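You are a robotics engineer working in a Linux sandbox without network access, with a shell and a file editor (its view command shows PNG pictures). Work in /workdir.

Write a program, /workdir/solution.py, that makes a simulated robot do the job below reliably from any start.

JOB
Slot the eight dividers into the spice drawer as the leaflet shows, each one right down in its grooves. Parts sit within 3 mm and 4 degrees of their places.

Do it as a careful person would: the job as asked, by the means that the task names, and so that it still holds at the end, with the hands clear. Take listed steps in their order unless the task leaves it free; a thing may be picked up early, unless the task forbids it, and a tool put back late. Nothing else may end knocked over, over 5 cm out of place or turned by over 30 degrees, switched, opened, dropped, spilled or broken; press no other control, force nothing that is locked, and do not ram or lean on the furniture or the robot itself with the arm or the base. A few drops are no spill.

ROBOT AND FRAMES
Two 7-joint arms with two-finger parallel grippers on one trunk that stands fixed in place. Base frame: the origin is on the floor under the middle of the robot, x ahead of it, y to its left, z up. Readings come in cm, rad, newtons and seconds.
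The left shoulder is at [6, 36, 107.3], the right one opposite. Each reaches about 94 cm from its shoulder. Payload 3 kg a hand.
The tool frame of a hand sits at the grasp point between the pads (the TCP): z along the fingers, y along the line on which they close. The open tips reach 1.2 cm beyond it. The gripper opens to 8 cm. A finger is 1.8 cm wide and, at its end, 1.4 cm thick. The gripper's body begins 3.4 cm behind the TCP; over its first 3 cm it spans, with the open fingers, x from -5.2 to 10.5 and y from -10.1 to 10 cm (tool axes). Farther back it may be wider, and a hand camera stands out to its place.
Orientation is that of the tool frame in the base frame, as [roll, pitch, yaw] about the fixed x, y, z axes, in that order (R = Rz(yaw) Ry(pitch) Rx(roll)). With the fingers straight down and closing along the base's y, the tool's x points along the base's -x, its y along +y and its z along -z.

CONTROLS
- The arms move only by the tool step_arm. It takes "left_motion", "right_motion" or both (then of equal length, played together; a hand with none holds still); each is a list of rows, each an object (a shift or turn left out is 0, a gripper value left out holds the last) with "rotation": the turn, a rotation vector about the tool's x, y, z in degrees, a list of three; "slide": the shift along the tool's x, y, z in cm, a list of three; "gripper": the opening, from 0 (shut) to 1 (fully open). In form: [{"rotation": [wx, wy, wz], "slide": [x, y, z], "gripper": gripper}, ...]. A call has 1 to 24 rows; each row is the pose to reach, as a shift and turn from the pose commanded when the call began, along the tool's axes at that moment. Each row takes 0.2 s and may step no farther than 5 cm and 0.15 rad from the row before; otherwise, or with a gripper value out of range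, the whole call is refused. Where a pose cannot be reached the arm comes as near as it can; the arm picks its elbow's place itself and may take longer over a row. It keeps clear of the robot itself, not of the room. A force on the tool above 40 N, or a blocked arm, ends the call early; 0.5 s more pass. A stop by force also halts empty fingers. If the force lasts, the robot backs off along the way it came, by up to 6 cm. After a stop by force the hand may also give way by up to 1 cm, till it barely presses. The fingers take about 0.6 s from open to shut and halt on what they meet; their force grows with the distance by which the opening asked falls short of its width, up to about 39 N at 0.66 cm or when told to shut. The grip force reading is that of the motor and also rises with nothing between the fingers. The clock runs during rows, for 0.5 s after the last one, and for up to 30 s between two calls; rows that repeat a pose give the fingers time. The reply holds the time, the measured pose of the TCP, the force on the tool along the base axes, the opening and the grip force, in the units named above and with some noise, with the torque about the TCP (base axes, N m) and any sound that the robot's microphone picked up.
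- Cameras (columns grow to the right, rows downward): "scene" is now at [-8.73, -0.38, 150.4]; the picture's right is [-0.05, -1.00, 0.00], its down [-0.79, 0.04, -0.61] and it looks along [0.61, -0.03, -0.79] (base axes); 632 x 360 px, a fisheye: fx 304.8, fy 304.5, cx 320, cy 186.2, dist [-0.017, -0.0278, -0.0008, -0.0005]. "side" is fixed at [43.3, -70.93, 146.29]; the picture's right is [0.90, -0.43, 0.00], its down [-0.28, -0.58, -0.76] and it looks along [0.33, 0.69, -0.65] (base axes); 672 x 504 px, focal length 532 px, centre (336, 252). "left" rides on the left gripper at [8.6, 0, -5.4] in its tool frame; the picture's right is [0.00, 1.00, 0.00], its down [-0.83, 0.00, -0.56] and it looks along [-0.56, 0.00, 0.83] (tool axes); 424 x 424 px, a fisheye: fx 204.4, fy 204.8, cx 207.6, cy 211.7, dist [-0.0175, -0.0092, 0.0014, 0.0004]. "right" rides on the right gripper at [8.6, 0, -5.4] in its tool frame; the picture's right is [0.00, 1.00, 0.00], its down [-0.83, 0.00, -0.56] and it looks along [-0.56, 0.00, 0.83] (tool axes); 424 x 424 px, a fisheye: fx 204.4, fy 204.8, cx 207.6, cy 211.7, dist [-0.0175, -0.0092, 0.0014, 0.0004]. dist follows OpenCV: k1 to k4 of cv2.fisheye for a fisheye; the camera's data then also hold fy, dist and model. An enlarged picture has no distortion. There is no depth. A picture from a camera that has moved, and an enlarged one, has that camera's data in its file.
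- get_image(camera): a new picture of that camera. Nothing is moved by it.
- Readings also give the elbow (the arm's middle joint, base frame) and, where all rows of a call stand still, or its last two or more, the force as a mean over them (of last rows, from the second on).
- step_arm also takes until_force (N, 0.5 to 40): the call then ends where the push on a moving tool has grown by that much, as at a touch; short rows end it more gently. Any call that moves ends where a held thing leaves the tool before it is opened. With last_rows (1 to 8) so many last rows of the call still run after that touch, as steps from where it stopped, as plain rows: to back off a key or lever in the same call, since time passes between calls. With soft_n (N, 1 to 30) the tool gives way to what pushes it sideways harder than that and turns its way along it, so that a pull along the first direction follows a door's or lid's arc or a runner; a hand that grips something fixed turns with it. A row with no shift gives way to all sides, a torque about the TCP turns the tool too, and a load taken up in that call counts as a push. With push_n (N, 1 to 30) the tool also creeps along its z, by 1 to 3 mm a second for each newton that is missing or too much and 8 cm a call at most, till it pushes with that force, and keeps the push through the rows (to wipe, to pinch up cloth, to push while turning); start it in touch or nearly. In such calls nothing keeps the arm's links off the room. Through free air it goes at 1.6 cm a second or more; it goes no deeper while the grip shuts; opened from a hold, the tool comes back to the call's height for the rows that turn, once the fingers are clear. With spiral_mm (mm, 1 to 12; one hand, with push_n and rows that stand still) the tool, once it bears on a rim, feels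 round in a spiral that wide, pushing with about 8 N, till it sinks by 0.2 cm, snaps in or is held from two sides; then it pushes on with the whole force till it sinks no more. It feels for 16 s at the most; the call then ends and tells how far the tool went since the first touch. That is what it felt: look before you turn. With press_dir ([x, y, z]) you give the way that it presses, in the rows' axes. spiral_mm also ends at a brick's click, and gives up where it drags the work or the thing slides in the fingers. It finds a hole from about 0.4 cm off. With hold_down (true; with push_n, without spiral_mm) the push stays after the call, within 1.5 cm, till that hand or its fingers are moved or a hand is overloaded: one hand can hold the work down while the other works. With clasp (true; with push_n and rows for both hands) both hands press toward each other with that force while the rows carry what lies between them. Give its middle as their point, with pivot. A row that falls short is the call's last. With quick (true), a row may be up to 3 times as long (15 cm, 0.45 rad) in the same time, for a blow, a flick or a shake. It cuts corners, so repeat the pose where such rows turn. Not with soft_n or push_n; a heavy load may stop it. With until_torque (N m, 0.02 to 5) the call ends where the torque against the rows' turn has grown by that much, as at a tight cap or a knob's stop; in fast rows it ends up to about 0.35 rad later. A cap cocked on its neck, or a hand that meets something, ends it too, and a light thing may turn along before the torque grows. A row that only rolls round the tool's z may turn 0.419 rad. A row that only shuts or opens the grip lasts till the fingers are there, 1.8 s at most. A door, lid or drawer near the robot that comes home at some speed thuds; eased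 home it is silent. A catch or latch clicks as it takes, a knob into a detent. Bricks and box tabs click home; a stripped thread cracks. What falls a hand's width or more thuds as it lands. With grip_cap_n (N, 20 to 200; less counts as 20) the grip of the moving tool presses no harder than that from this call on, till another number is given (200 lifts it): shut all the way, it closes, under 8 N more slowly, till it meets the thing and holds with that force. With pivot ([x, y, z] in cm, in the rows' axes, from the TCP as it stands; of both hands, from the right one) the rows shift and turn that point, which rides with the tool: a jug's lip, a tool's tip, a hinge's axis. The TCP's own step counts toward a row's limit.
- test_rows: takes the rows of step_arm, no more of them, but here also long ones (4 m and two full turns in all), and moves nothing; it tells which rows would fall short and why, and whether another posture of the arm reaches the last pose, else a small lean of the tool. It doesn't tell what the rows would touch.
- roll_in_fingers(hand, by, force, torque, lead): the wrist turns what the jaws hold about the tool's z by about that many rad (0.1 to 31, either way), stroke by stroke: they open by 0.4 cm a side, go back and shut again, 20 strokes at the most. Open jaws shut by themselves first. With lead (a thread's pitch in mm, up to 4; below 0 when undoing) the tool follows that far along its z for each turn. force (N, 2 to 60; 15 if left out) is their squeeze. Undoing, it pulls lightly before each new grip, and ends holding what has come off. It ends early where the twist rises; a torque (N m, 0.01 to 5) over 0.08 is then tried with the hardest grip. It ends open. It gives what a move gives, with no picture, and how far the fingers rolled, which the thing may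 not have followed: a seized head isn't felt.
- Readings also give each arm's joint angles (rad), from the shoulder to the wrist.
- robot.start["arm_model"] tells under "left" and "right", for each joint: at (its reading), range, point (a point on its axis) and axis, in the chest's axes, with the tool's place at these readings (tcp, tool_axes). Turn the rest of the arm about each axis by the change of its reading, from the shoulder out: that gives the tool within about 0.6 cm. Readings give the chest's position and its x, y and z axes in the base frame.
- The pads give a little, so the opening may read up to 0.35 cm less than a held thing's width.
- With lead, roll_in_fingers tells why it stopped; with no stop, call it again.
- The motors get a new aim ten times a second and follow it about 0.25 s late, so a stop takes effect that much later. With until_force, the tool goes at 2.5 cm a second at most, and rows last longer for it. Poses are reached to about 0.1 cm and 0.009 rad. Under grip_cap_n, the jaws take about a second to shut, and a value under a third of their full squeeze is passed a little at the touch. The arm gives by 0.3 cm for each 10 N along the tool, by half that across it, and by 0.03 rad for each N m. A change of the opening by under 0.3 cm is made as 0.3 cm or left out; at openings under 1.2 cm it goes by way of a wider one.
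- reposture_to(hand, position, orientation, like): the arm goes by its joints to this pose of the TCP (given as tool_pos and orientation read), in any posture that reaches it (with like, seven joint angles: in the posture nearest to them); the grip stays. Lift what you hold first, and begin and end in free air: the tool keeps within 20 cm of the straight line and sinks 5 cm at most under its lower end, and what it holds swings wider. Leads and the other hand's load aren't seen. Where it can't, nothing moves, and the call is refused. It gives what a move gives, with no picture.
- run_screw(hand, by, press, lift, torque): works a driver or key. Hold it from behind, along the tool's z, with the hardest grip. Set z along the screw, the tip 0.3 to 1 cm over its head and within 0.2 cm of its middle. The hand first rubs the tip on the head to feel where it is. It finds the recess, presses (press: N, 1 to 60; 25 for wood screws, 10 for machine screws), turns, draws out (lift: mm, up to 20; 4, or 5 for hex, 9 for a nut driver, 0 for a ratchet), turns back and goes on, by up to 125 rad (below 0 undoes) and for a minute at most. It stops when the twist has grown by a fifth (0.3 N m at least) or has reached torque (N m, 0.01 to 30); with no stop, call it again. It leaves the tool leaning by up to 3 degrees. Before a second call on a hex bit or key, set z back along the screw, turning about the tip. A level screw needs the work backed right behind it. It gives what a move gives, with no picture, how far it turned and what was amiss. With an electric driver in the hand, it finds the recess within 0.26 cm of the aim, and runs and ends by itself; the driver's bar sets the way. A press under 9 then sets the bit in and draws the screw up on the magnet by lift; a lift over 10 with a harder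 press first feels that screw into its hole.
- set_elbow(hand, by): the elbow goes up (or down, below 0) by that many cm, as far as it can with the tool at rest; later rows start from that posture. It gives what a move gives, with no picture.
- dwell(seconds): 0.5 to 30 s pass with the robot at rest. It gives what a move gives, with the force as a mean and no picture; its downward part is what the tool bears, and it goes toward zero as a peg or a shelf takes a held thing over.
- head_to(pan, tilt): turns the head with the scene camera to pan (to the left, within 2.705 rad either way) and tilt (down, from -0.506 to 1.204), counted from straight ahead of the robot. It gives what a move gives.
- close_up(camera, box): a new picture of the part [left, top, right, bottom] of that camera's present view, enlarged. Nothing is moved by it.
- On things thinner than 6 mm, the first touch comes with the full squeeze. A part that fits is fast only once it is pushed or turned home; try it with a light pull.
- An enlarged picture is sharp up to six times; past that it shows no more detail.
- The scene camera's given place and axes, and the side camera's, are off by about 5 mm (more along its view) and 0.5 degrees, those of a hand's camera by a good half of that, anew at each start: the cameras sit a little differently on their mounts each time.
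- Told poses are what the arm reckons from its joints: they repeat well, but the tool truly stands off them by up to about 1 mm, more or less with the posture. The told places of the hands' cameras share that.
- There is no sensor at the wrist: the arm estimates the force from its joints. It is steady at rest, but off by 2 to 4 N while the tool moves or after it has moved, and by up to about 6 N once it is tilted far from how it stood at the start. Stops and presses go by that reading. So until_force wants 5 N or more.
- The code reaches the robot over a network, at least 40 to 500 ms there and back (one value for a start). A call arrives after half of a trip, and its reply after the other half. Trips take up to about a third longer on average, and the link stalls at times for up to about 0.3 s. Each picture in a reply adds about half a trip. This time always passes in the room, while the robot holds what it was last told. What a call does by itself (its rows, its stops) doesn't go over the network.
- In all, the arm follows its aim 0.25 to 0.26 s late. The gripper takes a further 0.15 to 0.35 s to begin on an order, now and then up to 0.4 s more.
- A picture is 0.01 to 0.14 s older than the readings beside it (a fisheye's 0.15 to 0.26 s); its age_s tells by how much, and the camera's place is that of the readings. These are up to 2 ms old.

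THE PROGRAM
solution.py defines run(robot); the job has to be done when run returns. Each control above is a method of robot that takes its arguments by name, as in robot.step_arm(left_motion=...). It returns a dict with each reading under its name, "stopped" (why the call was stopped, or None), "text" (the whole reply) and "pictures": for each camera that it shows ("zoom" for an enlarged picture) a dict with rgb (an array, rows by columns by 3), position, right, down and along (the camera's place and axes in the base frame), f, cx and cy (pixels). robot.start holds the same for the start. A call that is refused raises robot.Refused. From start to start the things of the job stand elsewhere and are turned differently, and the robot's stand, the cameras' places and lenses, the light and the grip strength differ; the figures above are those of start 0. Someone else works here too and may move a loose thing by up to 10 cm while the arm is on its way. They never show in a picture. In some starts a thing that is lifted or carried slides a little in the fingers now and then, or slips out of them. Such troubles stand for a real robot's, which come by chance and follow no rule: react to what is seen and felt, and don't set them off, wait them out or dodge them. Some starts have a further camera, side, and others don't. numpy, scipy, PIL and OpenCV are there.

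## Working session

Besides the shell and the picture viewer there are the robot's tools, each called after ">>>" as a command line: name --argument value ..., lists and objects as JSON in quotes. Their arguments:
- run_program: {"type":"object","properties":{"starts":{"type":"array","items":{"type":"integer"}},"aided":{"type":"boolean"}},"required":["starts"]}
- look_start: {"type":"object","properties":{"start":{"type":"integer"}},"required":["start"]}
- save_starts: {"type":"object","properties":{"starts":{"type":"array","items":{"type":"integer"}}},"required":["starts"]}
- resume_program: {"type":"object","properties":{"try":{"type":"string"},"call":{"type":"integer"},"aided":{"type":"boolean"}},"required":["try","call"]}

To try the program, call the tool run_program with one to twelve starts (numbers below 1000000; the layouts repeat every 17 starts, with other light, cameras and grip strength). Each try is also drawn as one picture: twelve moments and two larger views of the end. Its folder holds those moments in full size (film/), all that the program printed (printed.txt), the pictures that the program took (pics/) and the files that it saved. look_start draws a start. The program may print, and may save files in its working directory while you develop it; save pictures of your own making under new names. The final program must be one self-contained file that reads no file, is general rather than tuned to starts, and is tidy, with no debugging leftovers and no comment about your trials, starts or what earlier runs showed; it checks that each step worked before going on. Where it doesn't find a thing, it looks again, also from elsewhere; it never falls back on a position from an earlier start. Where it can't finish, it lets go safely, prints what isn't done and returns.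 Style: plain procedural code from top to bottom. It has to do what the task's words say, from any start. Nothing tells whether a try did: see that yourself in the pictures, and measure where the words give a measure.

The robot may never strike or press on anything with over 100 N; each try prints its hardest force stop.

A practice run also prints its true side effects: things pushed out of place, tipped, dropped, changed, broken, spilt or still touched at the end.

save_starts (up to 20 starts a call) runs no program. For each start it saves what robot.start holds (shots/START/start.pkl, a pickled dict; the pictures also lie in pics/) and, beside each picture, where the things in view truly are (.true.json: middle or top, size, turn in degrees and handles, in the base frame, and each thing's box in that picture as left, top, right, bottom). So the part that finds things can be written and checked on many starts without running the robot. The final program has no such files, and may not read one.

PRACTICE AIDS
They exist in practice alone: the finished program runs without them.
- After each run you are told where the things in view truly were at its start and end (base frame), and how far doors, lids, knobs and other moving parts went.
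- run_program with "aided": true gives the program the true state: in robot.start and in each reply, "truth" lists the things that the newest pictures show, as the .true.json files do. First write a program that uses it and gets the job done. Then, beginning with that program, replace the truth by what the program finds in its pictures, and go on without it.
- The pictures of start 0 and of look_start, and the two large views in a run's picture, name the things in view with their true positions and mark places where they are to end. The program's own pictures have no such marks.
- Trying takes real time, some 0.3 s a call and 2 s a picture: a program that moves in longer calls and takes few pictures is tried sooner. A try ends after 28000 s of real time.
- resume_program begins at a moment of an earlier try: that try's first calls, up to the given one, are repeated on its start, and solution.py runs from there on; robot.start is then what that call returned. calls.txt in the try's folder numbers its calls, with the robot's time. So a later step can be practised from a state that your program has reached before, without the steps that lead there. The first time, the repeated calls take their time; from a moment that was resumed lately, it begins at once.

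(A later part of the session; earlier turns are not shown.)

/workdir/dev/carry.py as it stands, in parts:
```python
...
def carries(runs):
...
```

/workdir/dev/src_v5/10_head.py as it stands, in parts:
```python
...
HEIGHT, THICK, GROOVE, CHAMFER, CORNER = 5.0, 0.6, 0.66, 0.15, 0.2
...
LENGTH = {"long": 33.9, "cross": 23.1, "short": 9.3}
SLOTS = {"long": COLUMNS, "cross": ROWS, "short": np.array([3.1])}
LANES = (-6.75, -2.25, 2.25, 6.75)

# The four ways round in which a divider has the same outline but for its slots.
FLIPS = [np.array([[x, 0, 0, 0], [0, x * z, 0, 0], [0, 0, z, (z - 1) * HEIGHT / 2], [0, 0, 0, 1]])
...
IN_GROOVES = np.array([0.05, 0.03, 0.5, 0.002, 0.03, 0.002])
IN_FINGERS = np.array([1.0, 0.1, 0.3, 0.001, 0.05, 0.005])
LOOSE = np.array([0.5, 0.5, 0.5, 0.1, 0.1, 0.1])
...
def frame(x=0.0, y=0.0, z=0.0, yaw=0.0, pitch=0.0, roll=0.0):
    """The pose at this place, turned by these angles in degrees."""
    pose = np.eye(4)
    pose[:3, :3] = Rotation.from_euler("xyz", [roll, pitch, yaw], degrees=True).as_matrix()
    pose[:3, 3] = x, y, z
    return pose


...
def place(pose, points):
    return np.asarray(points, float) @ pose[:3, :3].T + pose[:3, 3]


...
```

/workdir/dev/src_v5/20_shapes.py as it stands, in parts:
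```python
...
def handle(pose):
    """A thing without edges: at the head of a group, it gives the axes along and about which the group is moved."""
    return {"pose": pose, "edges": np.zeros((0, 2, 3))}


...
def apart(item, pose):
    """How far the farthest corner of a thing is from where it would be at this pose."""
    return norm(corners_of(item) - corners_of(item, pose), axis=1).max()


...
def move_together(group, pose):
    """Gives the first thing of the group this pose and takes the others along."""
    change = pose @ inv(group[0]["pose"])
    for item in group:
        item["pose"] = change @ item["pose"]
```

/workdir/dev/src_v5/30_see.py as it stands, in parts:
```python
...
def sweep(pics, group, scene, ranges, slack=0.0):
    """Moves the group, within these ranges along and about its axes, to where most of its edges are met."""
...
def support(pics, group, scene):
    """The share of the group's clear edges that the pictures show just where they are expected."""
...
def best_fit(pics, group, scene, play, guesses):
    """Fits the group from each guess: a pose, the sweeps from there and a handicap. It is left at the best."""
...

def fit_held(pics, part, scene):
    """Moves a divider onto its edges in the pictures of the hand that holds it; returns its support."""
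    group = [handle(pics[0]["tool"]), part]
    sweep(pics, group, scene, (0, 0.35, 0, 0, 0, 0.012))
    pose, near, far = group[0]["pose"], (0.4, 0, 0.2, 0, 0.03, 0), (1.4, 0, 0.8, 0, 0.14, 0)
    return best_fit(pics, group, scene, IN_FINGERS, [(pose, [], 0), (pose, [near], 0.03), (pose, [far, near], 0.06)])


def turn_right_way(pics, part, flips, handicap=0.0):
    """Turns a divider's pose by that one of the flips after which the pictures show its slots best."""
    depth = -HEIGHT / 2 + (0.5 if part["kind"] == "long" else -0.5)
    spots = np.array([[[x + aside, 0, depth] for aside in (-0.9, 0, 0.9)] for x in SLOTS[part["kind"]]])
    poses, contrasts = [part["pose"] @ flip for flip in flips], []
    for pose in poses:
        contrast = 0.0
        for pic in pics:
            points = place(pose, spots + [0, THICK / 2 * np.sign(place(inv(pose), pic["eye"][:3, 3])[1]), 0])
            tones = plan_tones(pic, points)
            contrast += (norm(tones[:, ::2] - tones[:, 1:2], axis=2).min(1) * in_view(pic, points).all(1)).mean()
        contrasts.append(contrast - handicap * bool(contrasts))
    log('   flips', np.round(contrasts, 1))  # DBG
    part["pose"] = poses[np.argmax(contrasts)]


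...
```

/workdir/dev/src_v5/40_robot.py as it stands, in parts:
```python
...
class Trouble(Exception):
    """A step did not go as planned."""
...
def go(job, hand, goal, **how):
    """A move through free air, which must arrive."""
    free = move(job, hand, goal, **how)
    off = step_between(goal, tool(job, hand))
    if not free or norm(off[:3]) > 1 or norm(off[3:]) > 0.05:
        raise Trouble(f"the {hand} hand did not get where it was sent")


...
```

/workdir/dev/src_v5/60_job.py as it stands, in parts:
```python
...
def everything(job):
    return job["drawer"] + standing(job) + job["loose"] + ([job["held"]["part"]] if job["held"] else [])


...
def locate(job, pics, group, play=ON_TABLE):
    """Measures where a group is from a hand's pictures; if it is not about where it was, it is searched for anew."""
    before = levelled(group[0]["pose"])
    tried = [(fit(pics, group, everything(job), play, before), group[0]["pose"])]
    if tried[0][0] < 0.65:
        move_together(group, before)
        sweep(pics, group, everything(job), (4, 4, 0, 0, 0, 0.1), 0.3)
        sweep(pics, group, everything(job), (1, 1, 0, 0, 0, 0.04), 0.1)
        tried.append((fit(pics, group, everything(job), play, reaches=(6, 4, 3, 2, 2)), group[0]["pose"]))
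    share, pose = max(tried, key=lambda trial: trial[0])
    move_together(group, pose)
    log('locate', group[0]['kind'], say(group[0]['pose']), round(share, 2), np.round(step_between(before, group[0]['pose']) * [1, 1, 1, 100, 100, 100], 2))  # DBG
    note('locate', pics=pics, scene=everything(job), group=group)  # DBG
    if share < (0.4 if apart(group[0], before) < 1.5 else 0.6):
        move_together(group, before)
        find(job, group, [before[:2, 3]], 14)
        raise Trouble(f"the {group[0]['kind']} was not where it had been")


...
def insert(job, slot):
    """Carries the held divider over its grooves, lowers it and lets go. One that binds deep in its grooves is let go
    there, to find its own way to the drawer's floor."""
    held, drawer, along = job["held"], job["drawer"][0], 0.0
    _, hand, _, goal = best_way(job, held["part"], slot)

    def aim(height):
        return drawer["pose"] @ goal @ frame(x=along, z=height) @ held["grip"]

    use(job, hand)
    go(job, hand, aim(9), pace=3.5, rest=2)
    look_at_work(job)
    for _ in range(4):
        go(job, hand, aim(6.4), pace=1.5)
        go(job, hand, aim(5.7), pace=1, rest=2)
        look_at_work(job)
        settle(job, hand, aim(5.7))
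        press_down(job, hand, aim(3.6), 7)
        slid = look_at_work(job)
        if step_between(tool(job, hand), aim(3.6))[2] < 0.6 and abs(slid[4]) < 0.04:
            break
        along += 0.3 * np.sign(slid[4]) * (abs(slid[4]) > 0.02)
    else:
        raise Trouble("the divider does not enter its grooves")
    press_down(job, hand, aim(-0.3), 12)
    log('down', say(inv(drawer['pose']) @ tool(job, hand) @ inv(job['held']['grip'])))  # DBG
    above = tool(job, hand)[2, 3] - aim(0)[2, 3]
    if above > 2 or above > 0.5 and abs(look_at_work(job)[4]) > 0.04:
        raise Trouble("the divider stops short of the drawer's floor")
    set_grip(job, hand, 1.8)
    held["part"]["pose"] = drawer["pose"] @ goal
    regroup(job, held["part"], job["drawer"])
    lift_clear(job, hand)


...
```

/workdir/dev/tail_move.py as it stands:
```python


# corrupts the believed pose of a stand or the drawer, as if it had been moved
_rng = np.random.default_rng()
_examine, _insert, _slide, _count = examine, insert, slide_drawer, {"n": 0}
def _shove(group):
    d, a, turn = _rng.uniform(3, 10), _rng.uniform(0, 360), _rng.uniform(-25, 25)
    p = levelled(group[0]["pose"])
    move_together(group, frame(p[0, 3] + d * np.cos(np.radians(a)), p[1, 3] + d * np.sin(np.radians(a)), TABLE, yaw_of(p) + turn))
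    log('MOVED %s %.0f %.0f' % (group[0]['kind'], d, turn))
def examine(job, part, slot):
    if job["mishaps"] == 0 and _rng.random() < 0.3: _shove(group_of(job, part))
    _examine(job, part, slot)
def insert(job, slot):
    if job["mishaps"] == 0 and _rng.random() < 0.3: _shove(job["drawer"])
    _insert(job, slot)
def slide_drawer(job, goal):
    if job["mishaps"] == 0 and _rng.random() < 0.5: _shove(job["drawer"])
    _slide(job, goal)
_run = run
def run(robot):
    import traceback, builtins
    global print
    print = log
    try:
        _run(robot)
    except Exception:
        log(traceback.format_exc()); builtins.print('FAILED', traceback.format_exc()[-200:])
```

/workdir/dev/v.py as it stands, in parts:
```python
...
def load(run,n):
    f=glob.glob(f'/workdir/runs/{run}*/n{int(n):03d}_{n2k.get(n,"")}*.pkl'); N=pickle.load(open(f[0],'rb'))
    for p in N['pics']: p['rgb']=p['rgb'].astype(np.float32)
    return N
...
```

```bash
cd /workdir/runs && grep -n "^down" 019_start0/log.txt | tail -8; awk 'NR>=0' 019_start0/log.txt | grep -n -B9 "^down (5.57 6.99" | cut -c1-250; grep -B12 "^down (5.63 -6.90" 024_start6/log.txt | cut -c1-250
```

```text
401:down (5.59 6.93 7.66 | -90.00 0.47 0.29)
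429:down (5.58 6.81 7.67 | -90.13 0.05 0.16)
473:down (5.57 6.89 7.50 | -89.88 -0.06 -0.03)
561:down (5.57 6.99 8.27 | -90.24 -0.48 -0.14)
588:down (5.61 7.01 8.27 | -90.02 -0.47 -0.01)
616:down (5.60 6.92 8.29 | -90.15 -0.07 -0.15)
681:down (5.58 6.94 5.87 | -89.86 0.25 -0.24)
774:down (5.57 -6.85 5.88 | 90.12 -0.43 -0.02)
552-held short 0.58 [-0.01  0.01 -0.05  0.01 -0.46  0.02] in drawer (5.58 6.93 9.33 | -90.06 -0.19 0.27)
553-  move right (74.00 -7.31 78.46 | -48.44 1.81 0.07) err [ 0.02  0.01 -2.82  0.47  0.33  0.11] [0.5, 1.7, 0.6] [-0.26, -0.1, 0.2] 0.61 39.2 stopped in row 6 (right hand): the force on the tool changed by as much as was asked; the commanded pose no
554-  move right (74.05 -7.36 80.98 | -48.51 2.01 -0.21) err [ 0.01  0.01 -0.29 -0.2   0.2   0.1 ] [-0.9, 0.3, 6.0] [-0.24, -0.05, 0.12] 0.61 39.0 None 
555-  move right (74.00 -7.31 78.46 | -48.44 1.81 0.07) err [ 0.04  0.03 -2.8   0.46  0.63  0.41] [0.6, 1.0, -0.2] [-0.18, 0.01, 0.02] 0.61 39.3 stopped in row 3 (right hand): the force on the tool changed by as much as was asked; the commanded pose 
556-  move right (74.05 -7.33 80.96 | -48.68 2.18 -0.21) err [-0.01 -0.01 -0.29  0.01  0.2  -0.3 ] [-1.1, -1.2, 6.0] [-0.2, 0.02, -0.07] 0.61 39.4 None 
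557-  move right (74.00 -7.31 78.46 | -48.44 1.81 0.07) err [ 0.02  0.01 -2.79  0.48  0.63 -0.19] [0.9, 0.6, 0.1] [-0.15, -0.06, -0.04] 0.61 39.4 stopped in row 4 (right hand): the force on the tool changed by as much as was asked; the commanded pose
558-  move right (74.05 -7.36 80.95 | -48.33 2.18 -0.21) err [ 0.01 -0.   -0.29 -0.72 -0.1   0.1 ] [-0.9, 0.0, 5.9] [-0.03, 0.0, -0.1] 0.61 39.5 None 
559-  move right (74.00 -7.31 78.46 | -48.44 1.81 0.07) err [ 0.02  0.02 -2.78 -0.05  0.53  0.11] [0.7, 0.9, 0.2] [-0.08, -0.08, -0.04] 0.61 39.2 stopped in row 3 (right hand): the force on the tool changed by as much as was asked; the commanded pose
560-  move right (74.05 -7.35 80.94 | -48.51 2.12 0.09) err [-0.    0.02 -0.29 -0.21  0.3   0.3 ] [-0.4, -0.2, 5.0] [-0.03, -0.05, -0.06] 0.61 39.2 None 
561:down (5.57 6.99 8.27 | -90.24 -0.48 -0.14)
  move left (66.44 -1.98 82.54 | 2.28 -5.89 0.02) err [-0.03  0.    0.07 -0.58 -0.22 -0.57] [0.2, 0.0, 0.4] [0.15, 0.03, 0.26] 0.61 43.3 J [0.4 0.8 0.2] T 648.3 None 
locate drawer (72.95 3.88 74.08 | -87.64 -0.03 0.29) 0.79 [-0.02  0.01  0.08  0.5  -0.05  0.15]
   tried [0.46 0.4  0.36]
held short 0.76 [-0.01 -0.01 -0.05  0.03  1.68 -0.47] in drawer (5.61 -6.88 9.26 | 90.00 0.95 0.27)
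  move left (66.49 -1.96 78.71 | 2.64 -6.96 0.04) err [-0.25  0.03 -2.28 -0.48  0.85  0.05] [-0.1, 0.8, 0.4] [0.13, -0.03, 0.11] 0.61 43.2 J [0.4 0.8 0.2] T 652.2 stopped in row 8 (left hand): the force on the tool changed by as much as was asked; th
  move left (66.46 -1.94 80.70 | 2.61 -6.47 0.32) err [-0.03 -0.02 -0.29  0.   -0.4  -0.  ] [-2.3, 1.8, 5.8] [0.14, -0.11, 0.13] 0.61 43.4 J [0.4 0.8 0.2] T 654.2 None 
  move left (66.49 -1.96 78.71 | 2.64 -6.96 0.04) err [-0.2   0.02 -2.25  0.21  0.15 -0.25] [-0.8, 0.6, 1.3] [0.14, -0.06, 0.2] 0.61 43.1 J [0.4 0.8 0.2] T 655.6 stopped in row 4 (left hand): the force on the tool changed by as much as was asked; the
  move left (66.42 -1.95 80.67 | 2.78 -6.88 -0.09) err [-0.03 -0.02 -0.29 -0.   -0.6   0.  ] [-2.0, 1.1, 5.5] [0.15, -0.12, 0.19] 0.61 42.5 J [0.4 0.8 0.2] T 657.6 None 
  move left (66.49 -1.96 78.71 | 2.64 -6.96 0.04) err [-0.21 -0.01 -2.25  0.14  0.25  0.05] [-0.5, 0.3, 0.9] [0.22, -0.11, 0.28] 0.61 42.9 J [0.4 0.8 0.2] T 659.0 stopped in row 4 (left hand): the force on the tool changed by as much as was asked; th
  move left (66.43 -1.98 80.67 | 2.61 -6.82 -0.03) err [-0.02 -0.01 -0.28 -0.02 -0.5   0.  ] [-2.2, 1.2, 5.5] [0.23, -0.17, 0.3] 0.61 43.2 J [0.4 0.8 0.2] T 661.0 None 
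  move left (66.49 -1.96 78.71 | 2.64 -6.96 0.04) err [-0.19 -0.01 -2.23  0.12 -0.05  0.05] [-1.4, 0.4, 1.6] [0.22, -0.07, 0.26] 0.61 42.5 J [0.4 0.8 0.2] T 662.4 stopped in row 4 (left hand): the force on the tool changed by as much as was asked; th
  move left (66.41 -1.98 80.65 | 2.61 -6.99 -0.02) err [-0.11 -0.01 -0.31 -0.08  0.1   0.2 ] [-3.8, 2.4, 8.0] [0.19, -0.13, 0.14] 0.61 43.1 J [0.4 0.8 0.2] T 664.4 None 
down (5.63 -6.90 7.76 | 89.86 0.03 -0.01)
```

```bash
cd /workdir && python3 - <<'E'
import re
def sub(f,a,b):
    s=open(f).read(); assert s.count(a)==1,(f,a,s.count(a)); open(f,'w').write(s.replace(a,b))
sub('src/10_head.py',"IN_FINGERS = np.array([1.0, 0.1, 0.3, 0.001, 0.05, 0.005])","IN_FINGERS = np.array([0.15, 0.1, 0.04, 0.001, 0.006, 0.005])")
sub('src/10_head.py',"LANES = (-6.75, -2.25, 2.25, 6.75)\n","LANES = (-6.75, -2.25, 2.25, 6.75)\nSPACING = {\"drawer\": 5.6, \"stand\": 4.5}\n")
s=open('src/30_see.py').read()
a=s.index("def fit_held("); b=s.index("def turn_right_way(")
s=s[:a]+'''def fit_held(pics, part, scene):
    """Moves a divider onto its edges in the pictures of the hand that holds it; returns its support. The camera sees
    it edge on, so it takes clear evidence, above all for a short one, to believe that it has slid or tipped."""
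    group, doubt = [handle(pics[0]["tool"]), part], 0.05 + 0.6 / LENGTH[part["kind"]]
    sweep(pics, group, scene, (0, 0.35, 0, 0, 0, 0.012))
    pose = group[0]["pose"]
    guesses = [(pose, [], 0), (pose, [(0.4, 0, 0, 0, 0, 0)], 0.02), (pose, [(1.4, 0, 0.4, 0, 0, 0)], doubt),
               (pose, [(1.4, 0, 0.8, 0, 0.14, 0), (0.4, 0, 0.2, 0, 0.03, 0)], doubt + 0.05)]
    guesses += [(pose @ frame(pitch=pitch), [], doubt) for pitch in (-6, -4, -2, 2, 4, 6)]
    return best_fit(pics, group, scene, IN_FINGERS, guesses)


def out_of_step(pics, group, scene):
    """Whether the pictures show a group rather one groove or lane further along than where it is taken to be."""
    pose, shares = group[0]["pose"], []
    for by in (-1, 1, 0):
        move_together(group, pose @ frame(x=by * SPACING[group[0]["kind"]]))
        shares.append(support(pics, group, scene))
    return max(shares) > shares[-1] + 0.04


'''+s[b:]
open('src/30_see.py','w').write(s)
sub('src/60_job.py',"""    if share < (0.4 if apart(group[0], before) < 1.5 else 0.6):
""","""    enough = 0.4 if job["mishaps"] and apart(group[0], before) < 1.5 else 0.6
    if share < enough or out_of_step(pics[:1], group, everything(job)):
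""")
sub('src/60_job.py',"""    held, drawer, along = job["held"], job["drawer"][0], 0.0
""","""    held, drawer, along = job["held"], job["drawer"][0], -0.15 * job["held"]["mishaps"]
""")
sub('src/60_job.py',"""    for _ in range(4):
        go(job, hand, aim(6.4), pace=1.5)""","""    for by_chance in (0.25, -0.25, 0, 0):
        go(job, hand, aim(6.4), pace=1.5)""")
sub('src/60_job.py',"""        along += 0.3 * np.sign(slid[4]) * (abs(slid[4]) > 0.02)
""","""        along = along + 0.3 * np.sign(slid[4]) if abs(slid[4]) > 0.02 else by_chance
""")
sub('src/60_job.py',"    if above > 2 or above > 0.5","    if above > 1.6 or above > 0.5")
E
./build.sh dev dev/tail_move.py
```

```text
1590 solution.py
```

>>> run_program --starts '[2,16,6,1,9,13,24,22]' --aided true

```text
start 2: the program ran to its end; ended at 629 s after 384 calls; force stops 0; side effects: none; picture: runs/025_start2/film.png
truly, at the start (base frame, cm): spice drawer middle [75.1, 10.9, 77.4], turned 92.0 degrees; long divider middle [74.7, 50.0, 77.4], turned -1.0 degrees; long divider middle [74.5, 41.0, 77.4], turned -1.0 degrees; cross divider middle [83.6, -16.1, 77.4], turned 13.0 degrees; cross divider middle [84.6, -20.5, 77.4], turned 13.0 degrees; cross divider middle [85.6, -24.9, 77.4], turned 13.0 degrees; cross divider middle [86.6, -29.3, 77.4], turned 13.0 degrees; short divider middle [74.6, 45.5, 77.4], turned -1.0 degrees; short divider middle [74.5, 36.5, 77.4], turned -1.0 degrees; strip stand middle [85.1, -22.7, 75.2], turned -77.0 degrees; strip stand middle [74.6, 43.3, 75.2], turned -91.0 degrees
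truly, at the end (base frame, cm): spice drawer middle [74.9, 10.9, 77.4], turned 92.0 degrees; long divider middle [69.2, 10.7, 77.3], turned -88.0 degrees; long divider middle [76.8, 10.9, 77.3], turned -88.0 degrees; cross divider middle [73.3, -0.4, 77.3], turned -178.0 degrees; cross divider middle [73.2, 5.2, 77.3], turned -178.0 degrees; cross divider middle [72.9, 10.8, 77.3], turned 1.0 degrees; cross divider middle [72.7, 22.0, 77.3], turned 1.0 degrees; short divider middle [79.7, 16.5, 77.3], turned 2.0 degrees; short divider middle [66.0, 16.2, 77.3], turned -179.0 degrees; strip stand middle [74.6, 43.4, 75.2], turned -91.0 degrees

start 16: the program ran to its end; ended at 552 s after 349 calls; force stops 0; side effects: none; picture: runs/025_start16/film.png
truly, at the start (base frame, cm): spice drawer middle [75.5, 6.1, 77.4], turned -92.0 degrees; long divider middle [83.6, 45.0, 77.4], turned -2.0 degrees; long divider middle [83.4, 36.0, 77.4], turned -2.0 degrees; cross divider middle [67.4, -21.1, 77.4], turned -7.0 degrees; cross divider middle [66.9, -25.6, 77.4], turned -7.0 degrees; cross divider middle [66.4, -30.0, 77.4], turned -7.0 degrees; cross divider middle [65.9, -34.5, 77.4], turned -7.0 degrees; short divider middle [83.5, 40.5, 77.4], turned -2.0 degrees; short divider middle [83.2, 31.5, 77.4], turned -2.0 degrees; strip stand middle [66.6, -27.8, 75.2], turned -97.0 degrees
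truly, at the end (base frame, cm): spice drawer middle [74.5, 5.7, 77.4], turned -92.0 degrees; long divider middle [80.2, 5.5, 77.3], turned -92.0 degrees; long divider middle [72.6, 5.7, 77.3], turned -92.0 degrees; cross divider middle [76.7, 16.9, 77.3], turned -2.0 degrees; cross divider middle [76.6, 11.2, 77.3], turned -2.0 degrees; cross divider middle [76.4, 5.6, 77.3], turned -2.0 degrees; cross divider middle [76.1, -5.6, 77.3], turned -2.0 degrees; short divider middle [69.4, 0.2, 77.3], turned 178.0 degrees; short divider middle [83.2, -0.2, 77.3], turned -2.0 degrees; strip stand middle [66.6, -27.8, 75.2], turned -97.0 degrees

start 6: the program ran to its end; ended at 741 s after 436 calls; force stops 0; side effects: none; picture: runs/025_start6/film.png
truly, at the start (base frame, cm): spice drawer middle [84.4, 1.6, 77.4], turned -80.0 degrees; long divider middle [80.8, 40.7, 77.4], turned -2.0 degrees; long divider middle [80.5, 31.7, 77.4], turned -2.0 degrees; cross divider middle [77.7, -25.7, 77.4], turned 9.0 degrees; cross divider middle [78.4, -30.2, 77.4], turned 9.0 degrees; cross divider middle [79.0, -34.6, 77.4], turned 9.0 degrees; cross divider middle [79.7, -39.1, 77.4], turned 9.0 degrees; short divider middle [80.6, 36.2, 77.4], turned -2.0 degrees; short divider middle [80.3, 27.2, 77.4], turned -2.0 degrees; strip stand middle [80.6, 34.0, 75.2], turned -92.0 degrees; strip stand middle [78.7, -32.4, 75.2], turned -81.0 degrees
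truly, at the end (base frame, cm): spice drawer middle [82.8, 1.6, 77.4], turned -78.0 degrees; long divider middle [88.3, 2.8, 77.3], turned -78.0 degrees; long divider middle [80.8, 1.2, 77.3], turned -78.0 degrees; cross divider middle [82.2, 13.0, 77.3], turned 12.0 degrees; cross divider middle [83.4, 7.5, 77.3], turned 12.0 degrees; cross divider middle [84.6, 2.0, 77.3], turned 12.0 degrees; cross divider middle [87.0, -8.9, 77.3], turned 12.0 degrees; short divider middle [79.0, -4.9, 77.3], turned -167.0 degrees; short divider middle [92.5, -2.1, 77.3], turned 12.0 degrees; strip stand middle [78.7, -32.2, 75.2], turned -81.0 degrees

start 1: the program ran to its end; ended at 611 s after 370 calls; force stops 0; side effects: none; picture: runs/025_start1/film.png
truly, at the start (base frame, cm): spice drawer middle [79.3, 7.4, 77.4], turned -93.0 degrees; long divider middle [81.3, 45.6, 77.4], turned 2.0 degrees; long divider middle [81.6, 36.6, 77.4], turned 2.0 degrees; cross divider middle [71.7, -22.9, 77.4], turned 32.0 degrees; cross divider middle [74.2, -26.7, 77.4], turned 32.0 degrees; cross divider middle [76.6, -30.5, 77.4], turned 32.0 degrees; cross divider middle [79.0, -34.3, 77.4], turned 32.0 degrees; short divider middle [81.4, 41.1, 77.4], turned 2.0 degrees; short divider middle [81.7, 32.1, 77.4], turned 2.0 degrees; strip stand middle [75.4, -28.6, 75.2], turned -58.0 degrees; strip stand middle [81.5, 38.8, 75.2], turned -88.0 degrees
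truly, at the end (base frame, cm): spice drawer middle [77.8, 7.6, 77.4], turned -94.0 degrees; long divider middle [83.5, 7.2, 77.3], turned -94.0 degrees; long divider middle [75.9, 7.7, 77.3], turned -94.0 degrees; cross divider middle [80.5, 18.6, 77.3], turned -4.0 degrees; cross divider middle [80.1, 13.0, 77.3], turned -4.0 degrees; cross divider middle [79.7, 7.5, 77.3], turned -4.0 degrees; cross divider middle [78.9, -3.7, 77.3], turned -4.0 degrees; short divider middle [72.5, 2.3, 77.3], turned 176.0 degrees; short divider middle [86.2, 1.4, 77.3], turned -4.0 degrees; strip stand middle [75.6, -29.0, 75.2], turned -57.0 degrees; strip stand middle [81.5, 38.9, 75.2], turned -88.0 degrees

start 9: the program ran to its end; ended at 757 s after 391 calls; force stops 0; side effects: none; picture: runs/025_start9/film.png
truly, at the start (base frame, cm): spice drawer middle [77.7, 6.3, 77.4], turned -100.0 degrees; long divider middle [80.2, 50.6, 77.4], turned -1.0 degrees; long divider middle [79.9, 41.6, 77.4], turned -1.0 degrees; cross divider middle [78.4, -24.0, 77.4], turned -8.0 degrees; cross divider middle [77.8, -28.5, 77.4], turned -8.0 degrees; cross divider middle [77.2, -32.9, 77.4], turned -8.0 degrees; cross divider middle [76.5, -37.4, 77.4], turned -8.0 degrees; short divider middle [80.1, 46.1, 77.4], turned -1.0 degrees; short divider middle [79.8, 37.1, 77.4], turned -1.0 degrees; strip stand middle [80.0, 43.9, 75.2], turned -91.0 degrees; strip stand middle [77.5, -30.7, 75.2], turned -98.0 degrees
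truly, at the end (base frame, cm): spice drawer middle [77.7, 6.3, 77.4], turned -100.0 degrees; long divider middle [83.3, 5.4, 77.3], turned -100.0 degrees; long divider middle [75.8, 6.7, 77.3], turned -100.0 degrees; cross divider middle [81.4, 17.1, 77.3], turned -10.0 degrees; cross divider middle [80.5, 11.6, 77.3], turned 170.0 degrees; cross divider middle [79.6, 6.1, 77.3], turned -10.0 degrees; cross divider middle [77.7, -5.0, 77.3], turned -10.0 degrees; short divider middle [71.8, 1.6, 77.3], turned 170.0 degrees; short divider middle [85.4, -0.6, 77.3], turned -10.0 degrees; strip stand middle [80.0, 44.2, 75.2], turned -92.0 degrees; strip stand middle [77.5, -30.8, 75.2], turned -98.0 degrees

start 13: the program ran to its end; ended at 646 s after 337 calls; force stops 0; side effects: none; picture: runs/025_start13/film.png
truly, at the start (base frame, cm): spice drawer middle [75.3, 3.3, 77.4], turned -97.0 degrees; long divider middle [70.1, 43.6, 77.4], turned 16.0 degrees; long divider middle [72.6, 35.0, 77.4], turned 16.0 degrees; cross divider middle [79.7, -26.5, 77.4], turned 10.0 degrees; cross divider middle [80.5, -30.9, 77.4], turned 10.0 degrees; cross divider middle [81.2, -35.4, 77.4], turned 10.0 degrees; cross divider middle [82.0, -39.8, 77.4], turned 10.0 degrees; short divider middle [71.4, 39.3, 77.4], turned 16.0 degrees; short divider middle [73.9, 30.6, 77.4], turned 16.0 degrees; strip stand middle [72.0, 37.1, 75.2], turned -74.0 degrees
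truly, at the end (base frame, cm): spice drawer middle [73.9, 3.6, 77.4], turned -98.0 degrees; long divider middle [79.6, 2.8, 77.3], turned 82.0 degrees; long divider middle [72.0, 3.8, 77.3], turned 82.0 degrees; cross divider middle [77.2, 14.4, 77.3], turned -8.0 degrees; cross divider middle [76.5, 8.9, 77.3], turned -8.0 degrees; cross divider middle [75.8, 3.3, 77.3], turned -8.0 degrees; cross divider middle [74.3, -7.8, 77.3], turned -8.0 degrees; short divider middle [68.2, -1.3, 77.3], turned 172.0 degrees; short divider middle [81.9, -3.1, 77.3], turned -8.0 degrees; strip stand middle [71.9, 37.3, 75.2], turned -74.0 degrees

start 24: the program ran to its end; ended at 944 s after 442 calls; force stops 0; side effects: none; picture: runs/025_start24/film.png
truly, at the start (base frame, cm): spice drawer middle [79.4, 7.1, 77.4], turned -78.0 degrees; long divider middle [80.3, 50.3, 77.4], turned -2.0 degrees; long divider middle [80.0, 41.3, 77.4], turned -2.0 degrees; cross divider middle [82.5, -22.4, 77.4], turned 5.0 degrees; cross divider middle [82.9, -26.8, 77.4], turned 5.0 degrees; cross divider middle [83.3, -31.3, 77.4], turned 5.0 degrees; cross divider middle [83.7, -35.8, 77.4], turned 5.0 degrees; short divider middle [80.2, 45.8, 77.4], turned -2.0 degrees; short divider middle [79.9, 36.8, 77.4], turned -2.0 degrees; strip stand middle [80.1, 43.5, 75.2], turned -92.0 degrees
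truly, at the end (base frame, cm): spice drawer middle [78.8, 6.9, 77.4], turned -77.0 degrees; long divider middle [84.4, 8.2, 77.3], turned -77.0 degrees; long divider middle [76.9, 6.5, 77.3], turned -77.0 degrees; cross divider middle [78.2, 18.3, 77.3], turned 13.0 degrees; cross divider middle [79.4, 12.8, 77.3], turned 13.0 degrees; cross divider middle [80.7, 7.4, 77.3], turned -167.0 degrees; cross divider middle [83.1, -3.6, 77.3], turned 13.0 degrees; short divider middle [75.2, 0.4, 77.3], turned -167.0 degrees; short divider middle [88.6, 3.4, 77.3], turned 13.0 degrees; strip stand middle [80.1, 43.8, 75.2], turned -92.0 degrees

start 22: the program ran to its end; ended at 617 s after 357 calls; force stops 0; side effects: none; picture: runs/025_start22/film.png
truly, at the start (base frame, cm): spice drawer middle [75.6, 6.7, 77.4], turned -93.0 degrees; long divider middle [76.4, 45.9, 77.4], turned 15.0 degrees; long divider middle [78.8, 37.3, 77.4], turned 15.0 degrees; cross divider middle [85.5, -21.0, 77.4], turned -15.0 degrees; cross divider middle [84.4, -25.4, 77.4], turned -15.0 degrees; cross divider middle [83.3, -29.7, 77.4], turned -15.0 degrees; cross divider middle [82.1, -34.1, 77.4], turned -15.0 degrees; short divider middle [77.6, 41.6, 77.4], turned 15.0 degrees; short divider middle [79.9, 32.9, 77.4], turned 15.0 degrees; strip stand middle [83.8, -27.6, 75.2], turned -105.0 degrees
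truly, at the end (base frame, cm): spice drawer middle [74.2, 6.9, 77.4], turned -92.0 degrees; long divider middle [79.8, 6.7, 77.3], turned 88.0 degrees; long divider middle [72.2, 7.0, 77.3], turned -92.0 degrees; cross divider middle [76.3, 18.0, 77.3], turned -2.0 degrees; cross divider middle [76.2, 12.4, 77.3], turned -2.0 degrees; cross divider middle [76.0, 6.8, 77.3], turned -2.0 degrees; cross divider middle [75.7, -4.3, 77.3], turned -2.0 degrees; short divider middle [69.0, 1.5, 77.3], turned 179.0 degrees; short divider middle [82.7, 1.1, 77.3], turned -2.0 degrees; strip stand middle [78.2, 39.6, 75.2], turned -75.0 degrees
```

```bash
cd /workdir/runs && ls 025_start2 | grep -v pkl; for d in 025_*; do echo "== $d"; grep -E "TROUBLE|MOVED|Stopped|All eight" $d/log.txt | cut -c1-70 | sed 's/TROUBLE the //; s/was not where it had been/?/' | tr '\n' ';' | cut -c1-900; echo; done; cd ../dev; export OMP_NUM_THREADS=1; python3 carry.py 025; python3 shorts.py 025
```

```text
calls.txt
film
film.png
log.txt
pics
printed.txt
solution.py
== 025_start1
MOVED stand 6 9;stand ?;MOVED stand 9 5;stand ?;MOVED drawer 10 -20;drawer ?;MOVED stand 6 9;stand ?;MOVED stand 7 -5;stand ?;MOVED drawer 8 -5;drawer ?;All eight dividers are down in their grooves.;

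== 025_start13
MOVED stand 9 -6;stand ?;divider slipped out of the fingers;MOVED stand 5 20;stand ?;All eight dividers are down in their grooves.;

== 025_start16
MOVED drawer 7 6;drawer ?;MOVED stand 3 -16;stand ?;MOVED drawer 5 -14;drawer ?;MOVED stand 7 24;stand ?;All eight dividers are down in their grooves.;

== 025_start2
MOVED drawer 5 4;MOVED drawer 7 -9;drawer ?;MOVED stand 6 19;stand ?;MOVED stand 9 14;stand ?;MOVED stand 5 -24;stand ?;MOVED stand 4 -0;MOVED stand 6 11;stand ?;All eight dividers are down in their grooves.;

== 025_start22
MOVED drawer 6 12;MOVED stand 9 -3;stand ?;MOVED stand 7 1;MOVED drawer 4 -4;MOVED drawer 6 -2;MOVED drawer 3 0;MOVED drawer 3 -12;drawer ?;MOVED drawer 8 -6;drawer ?;All eight dividers are down in their grooves.;

== 025_start24
MOVED drawer 8 -3;drawer ?;MOVED stand 4 -10;MOVED drawer 7 -3;drawer ?;MOVED stand 6 18;stand ?;right hand did not get where it was sent;right hand did not get where it was sent;TROUBLE there was no room round the fallen cross divider;TROUBLE there was no room round the fallen cross divider;MOVED drawer 4 -9;MOVED stand 9 6;stand ?;MOVED drawer 8 -24;drawer ?;All eight dividers are down in their grooves.;

== 025_start6
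MOVED stand 8 13;stand ?;MOVED drawer 8 16;drawer ?;divider stops short of the drawer's floor;divider stops short of the drawer's floor;MOVED stand 9 14;stand ?;MOVED drawer 4 17;drawer ?;MOVED drawer 3 2;MOVED stand 3 -2;MOVED stand 4 12;stand ?;All eight dividers are down in their grooves.;

== 025_start9
MOVED stand 3 -10;MOVED stand 8 -9;stand ?;MOVED drawer 3 -19;drawer ?;MOVED stand 5 24;stand ?;right hand did not get where it was sent;MOVED stand 7 3;stand ?;MOVED drawer 4 10;drawer ?;All eight dividers are down in their grooves.;

long 55 carries 17
   50 first grip [0.06 0.03 0.32] estimate [0.05 0.04 0.24]
   80 first grip [0.12 0.07 0.46] estimate [0.14 0.06 0.47]
   90 first grip [0.18 0.13 0.58] estimate [0.17 0.1  0.7 ]
   95 first grip [0.23 0.92 2.06] estimate [0.2  0.13 1.1 ]
   99 first grip [0.27 1.63 5.88] estimate [0.21 0.38 2.13]
cross 96 carries 32
   50 first grip [0.09 0.04 0.26] estimate [0.17 0.06 0.28]
   80 first grip [0.21 0.07 0.4 ] estimate [0.25 0.09 0.47]
   90 first grip [0.23 0.09 0.46] estimate [0.31 0.1  0.55]
   95 first grip [0.25 0.1  0.57] estimate [0.34 0.12 0.61]
   99 first grip [0.28 0.1  0.62] estimate [0.37 0.13 0.7 ]
short 52 carries 16
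   50 first grip [0.07 0.03 0.3 ] estimate [0.05 0.03 0.31]
   80 first grip [0.12 0.07 0.42] estimate [0.08 0.04 0.56]
   90 first grip [0.16 0.07 0.55] estimate [0.13 0.07 0.7 ]
   95 first grip [0.18 0.09 0.61] estimate [0.14 0.08 0.79]
   99 first grip [0.19 0.1  0.69] estimate [0.18 0.11 0.86]
025_start1/n116 above -0.04 true out 0.05 tilt 0 est out -0.02 estpitch -0.0 grip [ 0.11 -0.89] y+7
025_start1/n135 above -0.06 true out 0.00 tilt 1 est out -0.04 estpitch -0.5 grip [-0.23 -0.98] y-7
025_start13/n111 above 0.03 true out 0.01 tilt 0 est out -0.02 estpitch -0.1 grip [-0.07 -0.91] y+7
025_start13/n125 above 0.00 true out -0.03 tilt 0 est out -0.03 estpitch 0.2 grip [-0.07 -0.92] y-7
025_start16/n113 above 0.04 true out 0.02 tilt 0 est out 0.02 estpitch -0.6 grip [ 0.09 -1.01] y+7
025_start16/n127 above 0.00 true out 0.03 tilt 0 est out -0.00 estpitch 0.1 grip [ 0.03 -0.96] y-7
025_start2/n119 above -0.02 true out -0.04 tilt 0 est out 0.02 estpitch -0.0 grip [ 0.14 -0.84] y+7
025_start2/n136 above 0.04 true out -0.06 tilt 0 est out -0.04 estpitch 0.3 grip [-0.01 -0.87] y-7
025_start22/n115 above 0.03 true out -0.30 tilt 1 est out -0.27 estpitch 0.1 grip [ 0.05 -0.93] y+7
025_start22/n134 above -0.07 true out -0.02 tilt 0 est out -0.01 estpitch 0.1 grip [ 0.17 -0.93] y-7
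025_start24/n131 above -0.03 true out -0.02 tilt 0 est out -0.05 estpitch 0.0 grip [ 0.05 -0.88] y+7
025_start24/n145 above -0.05 true out 0.01 tilt 0 est out -0.01 estpitch 0.0 grip [-0.07 -0.85] y-7
025_start6/n143 above 0.03 true out -0.08 tilt 0 est out -0.01 estpitch 0.0 grip [ 1.29 -0.99] y+7
025_start6/n157 above -0.07 true out 0.01 tilt 0 est out -0.00 estpitch -0.2 grip [ 0.17 -0.9 ] y-7
025_start9/n130 above 0.04 true out -0.17 tilt 0 est out -0.22 estpitch -0.2 grip [ 0.06 -0.95] y+7
025_start9/n144 above -0.02 true out 0.07 tilt 0 est out 0.02 estpitch -0.2 grip [-0.21 -0.91] y-7
```

```bash
cd /workdir/runs && grep -m1 -B7 "TROUBLE the right hand did not" 025_start24/log.txt | cut -c1-260; echo; grep -A14 -m1 "TROUBLE the right hand did not" 025_start24/log.txt | cut -c1-260; echo ======;  grep -m1 -B5 "TROUBLE the right hand did not" 025_start9/log.txt | cut -c1-260; echo =====; grep -m1 -B26 "TROUBLE the divider stops" 025_start6/log.txt | cut -c1-200
```

```text
  move right (77.77 -31.77 79.00 | 5.09 -0.01 -0.59) err [ 0.06 -0.05  0.   -0.27  0.23  0.22] [-0.8, 0.0, 0.0] [0.02, -0.18, -0.04] 2.21 0.0 J [-0.1  0.9  0.2] T 378.1 None 
  move right (77.77 -31.77 79.00 | 5.09 -0.01 -0.59) err [ 0.03  0.09 -0.04 -0.27  0.03  0.22] [-1.7, -0.5, 0.1] [0.16, -0.42, -0.14] 2.21 0.0 J [-0.1  0.9  0.2] T 379.1 None 
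  move right (77.77 -31.77 79.00 | 5.09 -0.01 -0.59) err [-0.05 -0.03  0.03 -0.27  0.03  0.32] [-1.0, 0.2, -0.7] [0.03, -0.14, -0.04] 2.21 0.0 J [-0.1  0.9  0.2] T 380.1 None 
  move right (77.77 -31.77 79.00 | 5.09 -0.01 -0.59) err [-0.05 -0.01  0.03  0.53  0.22 -0.68] [-1.2, 0.9, 0.1] [-0.2, -0.1, 0.02] 2.21 0.1 J [-0.1  0.9  0.2] T 381.0 None 
  grip right 0.6 26.8 [-1.5, 0.4, 0.8] None
  move right (77.82 -31.77 87.90 | 5.48 0.11 -0.89) err [ 0.12 -0.07  0.01 -0.    0.    0.1 ] [-1.3, 0.8, -2.4] [-0.09, -0.17, -0.11] 0.6 26.8 J [-0.1  0.8  0.2] T 384.6 None 
  move right (63.85 7.20 87.92 | 13.03 0.11 -0.01) err [-3.730e+00 -3.250e+01 -1.000e-02  1.030e+00 -1.300e-01  1.058e+01] [-1.4, 0.6, -0.5] [-0.04, -0.39, 0.02] 0.0 21.6 J [-0.   0.7  0.2] T 386.4 stopped in row 6 (right hand): the held thing left the tool; t
TROUBLE the right hand did not get where it was sent

TROUBLE the right hand did not get where it was sent
  grip right 1.2 0.0 [-2.6, 1.3, 0.6] None
  move right (74.80 -23.54 92.95 | 7.08 0.00 -0.49) err [ 0.03 -0.05  0.04 -0.    0.    0.2 ] [-0.7, 1.2, -1.0] [0.0, -0.28, -0.04] 1.2 0.1 J [-0.   0.6  0.2] T 390.7 None 
Trying again: the right hand did not get where it was sent.
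  move right (76.94 -18.74 96.00 | -74.45 0.00 0.00) err [ 0.02  0.03 -0.03  0.36 -0.5   0.22] [-1.1, 0.8, -1.1] [-0.14, 0.05, 0.0] 2.81 0.2 J [ 0.2  0.7 -0. ] T 395.1 None 
  move right (76.47 -25.92 96.00 | 35.55 0.00 0.00) err [-0.04  0.05  0.02 -0.36 -0.1   0.29] [-0.6, 1.4, -1.1] [0.03, -0.18, 0.12] 2.81 0.0 J [-0.1  0.6  0.3] T 400.9 None 
  move right (78.41 -26.64 96.00 | 145.55 0.00 0.00) err [ 0.01  0.08  0.01  0.16  0.2  -0.43] [0.1, 1.0, 0.0] [0.14, -0.25, 0.06] 2.81 0.0 J [-0.3  0.8  0.6] T 406.6 None 
   flips [22.8 22.8  0.2  0.2]
   flips [ 0.2  0.2 22.7 22.7]
   flips [ 0.2  0.2 22.7 22.7]
   flips [22.8 22.8  0.2  0.2]
   flips [ 0.2  0.2 22.6 22.6]
   flips [22.8 22.8  0.2  0.2]
   flips [22.8 22.8  0.2  0.2]
   flips [22.8 22.8  0.2  0.2]
======
  move right (72.35 -27.89 87.92 | -8.00 0.00 0.21) err [ 0.03  0.04  0.01  0.   -0.    0.  ] [0.3, -0.9, -0.4] [-0.09, -0.08, -0.12] 0.59 28.5 J [ 0.2  0.6 -0.1] T 337.8 None 
  move right (61.95 11.63 87.87 | 0.45 -0.03 -0.06) err [ -4.87 -19.58   0.06  -0.04  -0.13   7.45] [-0.9, -1.5, 0.4] [0.0, -0.14, -0.07] 0.0 22.0 J [ 0.5  0.6 -0. ] T 340.4 stopped in row 10 (right hand): the held thing left the tool; the commanded pose is no
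head pan, tilt: [0.0, 0.618]
heard: thud
stopped in row 10 (right hand): the held thing left the tool; the commanded pose is now the measured one
TROUBLE the right hand did not get where it was sent
=====
find drawer (72.63 6.23 73.48 | -93.43 0.08 -0.17) 0.88
TROUBLE the drawer was not where it had been
Trying again: the drawer was not where it had been.
  move left (76.95 14.21 87.35 | -93.43 0.04 -0.17) err [ 0.16  0.05  0.13 -0.75  1.03 -0.1 ] [0.8, 0.7, -1.3] [-0.05, 0.09, 0.22] 0.58 42.9 J [-0.1  0.9  0.6] T 188.5 None 
locate drawer (72.82 4.71 74.02 | -93.92 0.07 -0.02) 0.82 [ 1.51  0.28  0.02 -0.03  0.12 -0.86]
   tried [0.51 0.52 0.5  0.46 0.33 0.28 0.39 0.48 0.35 0.29]
held long 0.8 [-0.16  0.04 -0.05 -0.01 -0.59  0.11] in drawer (-1.37 3.55 13.98 | -179.39 -0.94 -0.29)
  move left (77.24 12.80 85.30 | -93.98 -0.31 -0.03) err [-0.06 -0.02 -0.03  0.11 -0.36 -0.46] [-0.8, -0.7, -0.9] [0.22, -0.27, 0.09] 0.58 43.3 J [-0.1  1.   0.6] T 193.7 None 
  move left (77.24 12.81 84.60 | -93.98 -0.31 -0.03) err [-0.01  0.01  0.04  0.11 -0.16  0.34] [0.0, -0.4, -0.6] [0.13, -0.19, 0.18] 0.58 42.8 J [-0.1  1.   0.6] T 195.1 None 
locate drawer (72.83 4.70 74.04 | -93.86 0.03 -0.05) 0.83 [ 0.01  0.01  0.04 -0.08  0.06  0.1 ]
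   tried [0.54 0.51 0.47 0.42 0.35 0.34 0.45 0.42 0.4  0.33]
held long 0.8 [-0.   -0.07 -0.04 -0.04 -0.34  0.02] in drawer (0.16 3.83 11.42 | 179.76 -0.14 0.01)
  move left (77.18 12.81 84.62 | -93.93 -0.54 -0.08) err [-0.02  0.   -0.08  0.03  0.24  0.42] [0.3, 0.1, -0.9] [0.06, -0.14, 0.16] 0.58 42.9 J [-0.1  1.   0.6] T 198.8 None 
  move left (77.18 12.81 82.52 | -93.93 -0.54 -0.08) err [ 0.22  0.05 -0.01 -0.18 -1.46 -0.28] [0.6, 5.3, 1.9] [-0.42, -0.03, 0.02] 0.58 43.0 J [-0.1  1.   0.6] T 201.2 None 
locate drawer (72.82 4.73 74.00 | -93.92 0.08 -0.04) 0.86 [-0.03 -0.02  0.   -0.08  0.14 -0.11]
   tried [0.61 0.52 0.47 0.56 0.48 0.58 0.61 0.35 0.31 0.3 ]
held long 0.86 [ 0.02  0.07  0.    0.02  1.26 -0.44] in drawer (-0.09 3.82 9.57 | 179.97 1.60 -0.09)
  move left (77.20 12.81 78.70 | -93.74 0.23 -0.06) err [ 0.21  0.05 -2.04  0.05 -1.5   0.25] [0.5, 2.7, 1.3] [-0.34, 0.0, 0.09] 0.58 42.8 J [-0.1  1.1  0.6] T 206.5 stopped in row 9 (left hand): the 
  move left (77.26 13.01 80.44 | -93.88 -0.63 -0.09) err [-0.   -0.   -0.3  -0.12  0.6  -0.  ] [-1.0, 7.0, 6.6] [-0.55, 0.03, 0.09] 0.58 43.2 J [-0.1  1.1  0.6] T 208.4 None 
  move left (77.20 12.81 78.70 | -93.74 0.23 -0.06) err [ 0.19  0.06 -2.03 -0.27 -0.6   0.45] [0.1, 3.0, 1.2] [-0.35, 0.0, 0.12] 0.58 42.8 J [-0.1  1.1  0.6] T 209.9 stopped in row 4 (left hand): the 
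  move left (77.27 12.99 80.43 | -94.00 -0.11 0.09) err [-0.01  0.01 -0.29  0.1   0.5  -0.2 ] [-1.0, 5.2, 6.3] [-0.47, -0.01, 0.11] 0.58 42.6 J [-0.1  1.1  0.6] T 211.9 None 
  move left (77.20 12.81 78.70 | -93.74 0.23 -0.06) err [ 0.18  0.09 -2.01 -0.27 -0.1   0.45] [-0.2, 2.9, 1.7] [-0.22, 0.0, 0.13] 0.58 42.7 J [-0.1  1.1  0.6] T 213.2 stopped in row 4 (left hand): the
  move left (77.30 12.98 80.41 | -94.00 0.17 0.09) err [-0.01  0.   -0.29  0.52 -0.   -0.4 ] [-1.1, 5.6, 7.0] [-0.46, -0.01, 0.07] 0.58 42.7 J [-0.1  1.1  0.6] T 215.2 None 
  move left (77.20 12.81 78.70 | -93.74 0.23 -0.06) err [ 0.17  0.09 -1.98 -0.27  0.    0.25] [-0.1, 2.8, 2.0] [-0.18, -0.03, 0.14] 0.58 42.9 J [-0.1  1.1  0.5] T 216.7 stopped in row 4 (left hand): t
  move left (77.30 12.97 80.38 | -93.88 0.23 0.09) err [-0.01  0.   -0.29  0.42 -0.1  -0.2 ] [-1.5, 5.7, 7.6] [-0.42, -0.02, 0.04] 0.58 42.5 J [-0.1  1.1  0.5] T 218.7 None 
down (-0.01 3.89 7.48 | 179.97 0.06 0.08)
TROUBLE the divider stops short of the drawer's floor
```

```bash
cd /workdir/dev && export OMP_NUM_THREADS=1 && cat > bias.py <<'E'
from carry import *
C=pickle.load(open('/tmp/carries.pkl','rb'))
for kind in LENGTH:
    rows={}
    for c in C:
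        if c[0]['kind']!=kind: continue
        e=lambda r,g:(place(r['tool']@inv(g),[0,0,-2.5])-r['t']['centre'])@r['tool'][:3,0]
        hold=round(float((inv(c[0]['g0']))[0,3]),0)
        rows.setdefault((hold,'L' if 0 else ''),[]).append([np.mean([e(r,c[0]['g0']) for r in c[:3]])]+[e(r,r['g1']) for r in c[:3]] if len(c)>=3 else [np.nan]*4)
    for k,v in sorted(rows.items()): print(kind,k,len(v),'mean',np.nanmean(v,0).round(2),'sd',np.nanstd(v,0).round(2))
E
python3 bias.py 2>/dev/null; cp /tmp/carries.pkl /tmp/carries_c.pkl; cp /tmp/carries_a.pkl /tmp/carries.pkl; echo; python3 bias.py 2>/dev/null
```

```text
long (-8.0, '') 2 mean [ 0.04 -0.04 -0.03 -0.06] sd [0.07 0.01 0.   0.03]
long (-3.0, '') 14 mean [-0.    0.05  0.05  0.04] sd [0.09 0.1  0.08 0.11]
long (3.0, '') 1 mean [ 0.03 -0.04 -0.05 -0.05] sd [0. 0. 0. 0.]
cross (-9.0, '') 1 mean [ 0.12 -0.32 -0.38 -0.24] sd [0. 0. 0. 0.]
cross (-8.0, '') 1 mean [-0.02 -0.13 -0.21 -0.08] sd [0. 0. 0. 0.]
cross (-7.0, '') 2 mean [-0.09 -0.21 -0.22 -0.16] sd [0.01 0.01 0.01 0.02]
cross (-6.0, '') 28 mean [-0.05 -0.12 -0.12 -0.1 ] sd [0.14 0.15 0.16 0.15]
short (-2.0, '') 1 mean [-0.06  0.02  0.02  0.01] sd [0. 0. 0. 0.]
short (0.0, '') 15 mean [-0.05 -0.02 -0.03  0.01] sd [0.08 0.05 0.07 0.08]

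long (-8.0, '') 12 mean [0.01 0.03 0.01 0.  ] sd [0.08 0.12 0.13 0.12]
long (-3.0, '') 46 mean [ 0.04 -0.01 -0.01 -0.  ] sd [0.09 0.08 0.09 0.09]
long (3.0, '') 2 mean [-0.05 -0.01  0.03  0.06] sd [0.07 0.05 0.   0.04]
cross (-8.0, '') 7 mean [-0.06 -0.07 -0.07 -0.02] sd [0.15 0.08 0.09 0.08]
cross (-7.0, '') 6 mean [-0.02 -0.04 -0.06 -0.01] sd [0.07 0.07 0.08 0.08]
cross (-6.0, '') 93 mean [ 0.01 -0.07 -0.06 -0.04] sd [0.13 0.11 0.11 0.11]
short (-3.0, '') 4 mean [0.02 0.01 0.06 0.05] sd [0.04 0.11 0.08 0.12]
short (-2.0, '') 8 mean [ 0.09  0.05 -0.01  0.02] sd [0.17 0.14 0.13 0.14]
short (-1.0, '') 7 mean [0.12 0.   0.02 0.03] sd [0.19 0.13 0.12 0.1 ]
short (-0.0, '') 20 mean [-0.07 -0.08 -0.09 -0.04] sd [0.18 0.09 0.09 0.13]
```

```bash
cd /workdir && python3 - <<'E'
def sub(f,a,b):
    s=open(f).read(); assert s.count(a)==1,(f,a,s.count(a)); open(f,'w').write(s.replace(a,b))
sub('src/30_see.py',"(pose, [(0.4, 0, 0, 0, 0, 0)], 0.02)","(pose, [(0.4, 0, 0, 0, 0, 0)], 0.04)")
sub('src/60_job.py',"""        raise Trouble("the divider does not enter its grooves")
""","""        raise Trouble("the divider does not enter its grooves")
    if slot[0] != "short":
        along = place(inv(drawer["pose"] @ goal) @ held["part"]["pose"], [0, 0, -HEIGHT])[0]
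""")
sub('src/60_job.py','''    """Carries the held divider over its grooves, lowers it and lets go. One that binds deep in its grooves is let go
    there, to find its own way to the drawer's floor."""''','''    """Carries the held divider over its grooves and lowers it; once both ends are in, it goes straight down from
    there. One that binds deep in its grooves is let go, to find its own way to the drawer's floor."""''')
sub('src/40_robot.py','''        raise Trouble(f"the {hand} hand did not get where it was sent")''','''        raise Trouble(f"the {hand} hand did not get where it was sent ({job['now']['stopped'] or 'out of reach'})")''')
E
./build.sh dev dev/tail_drop.py
```

```text
1598 solution.py
```

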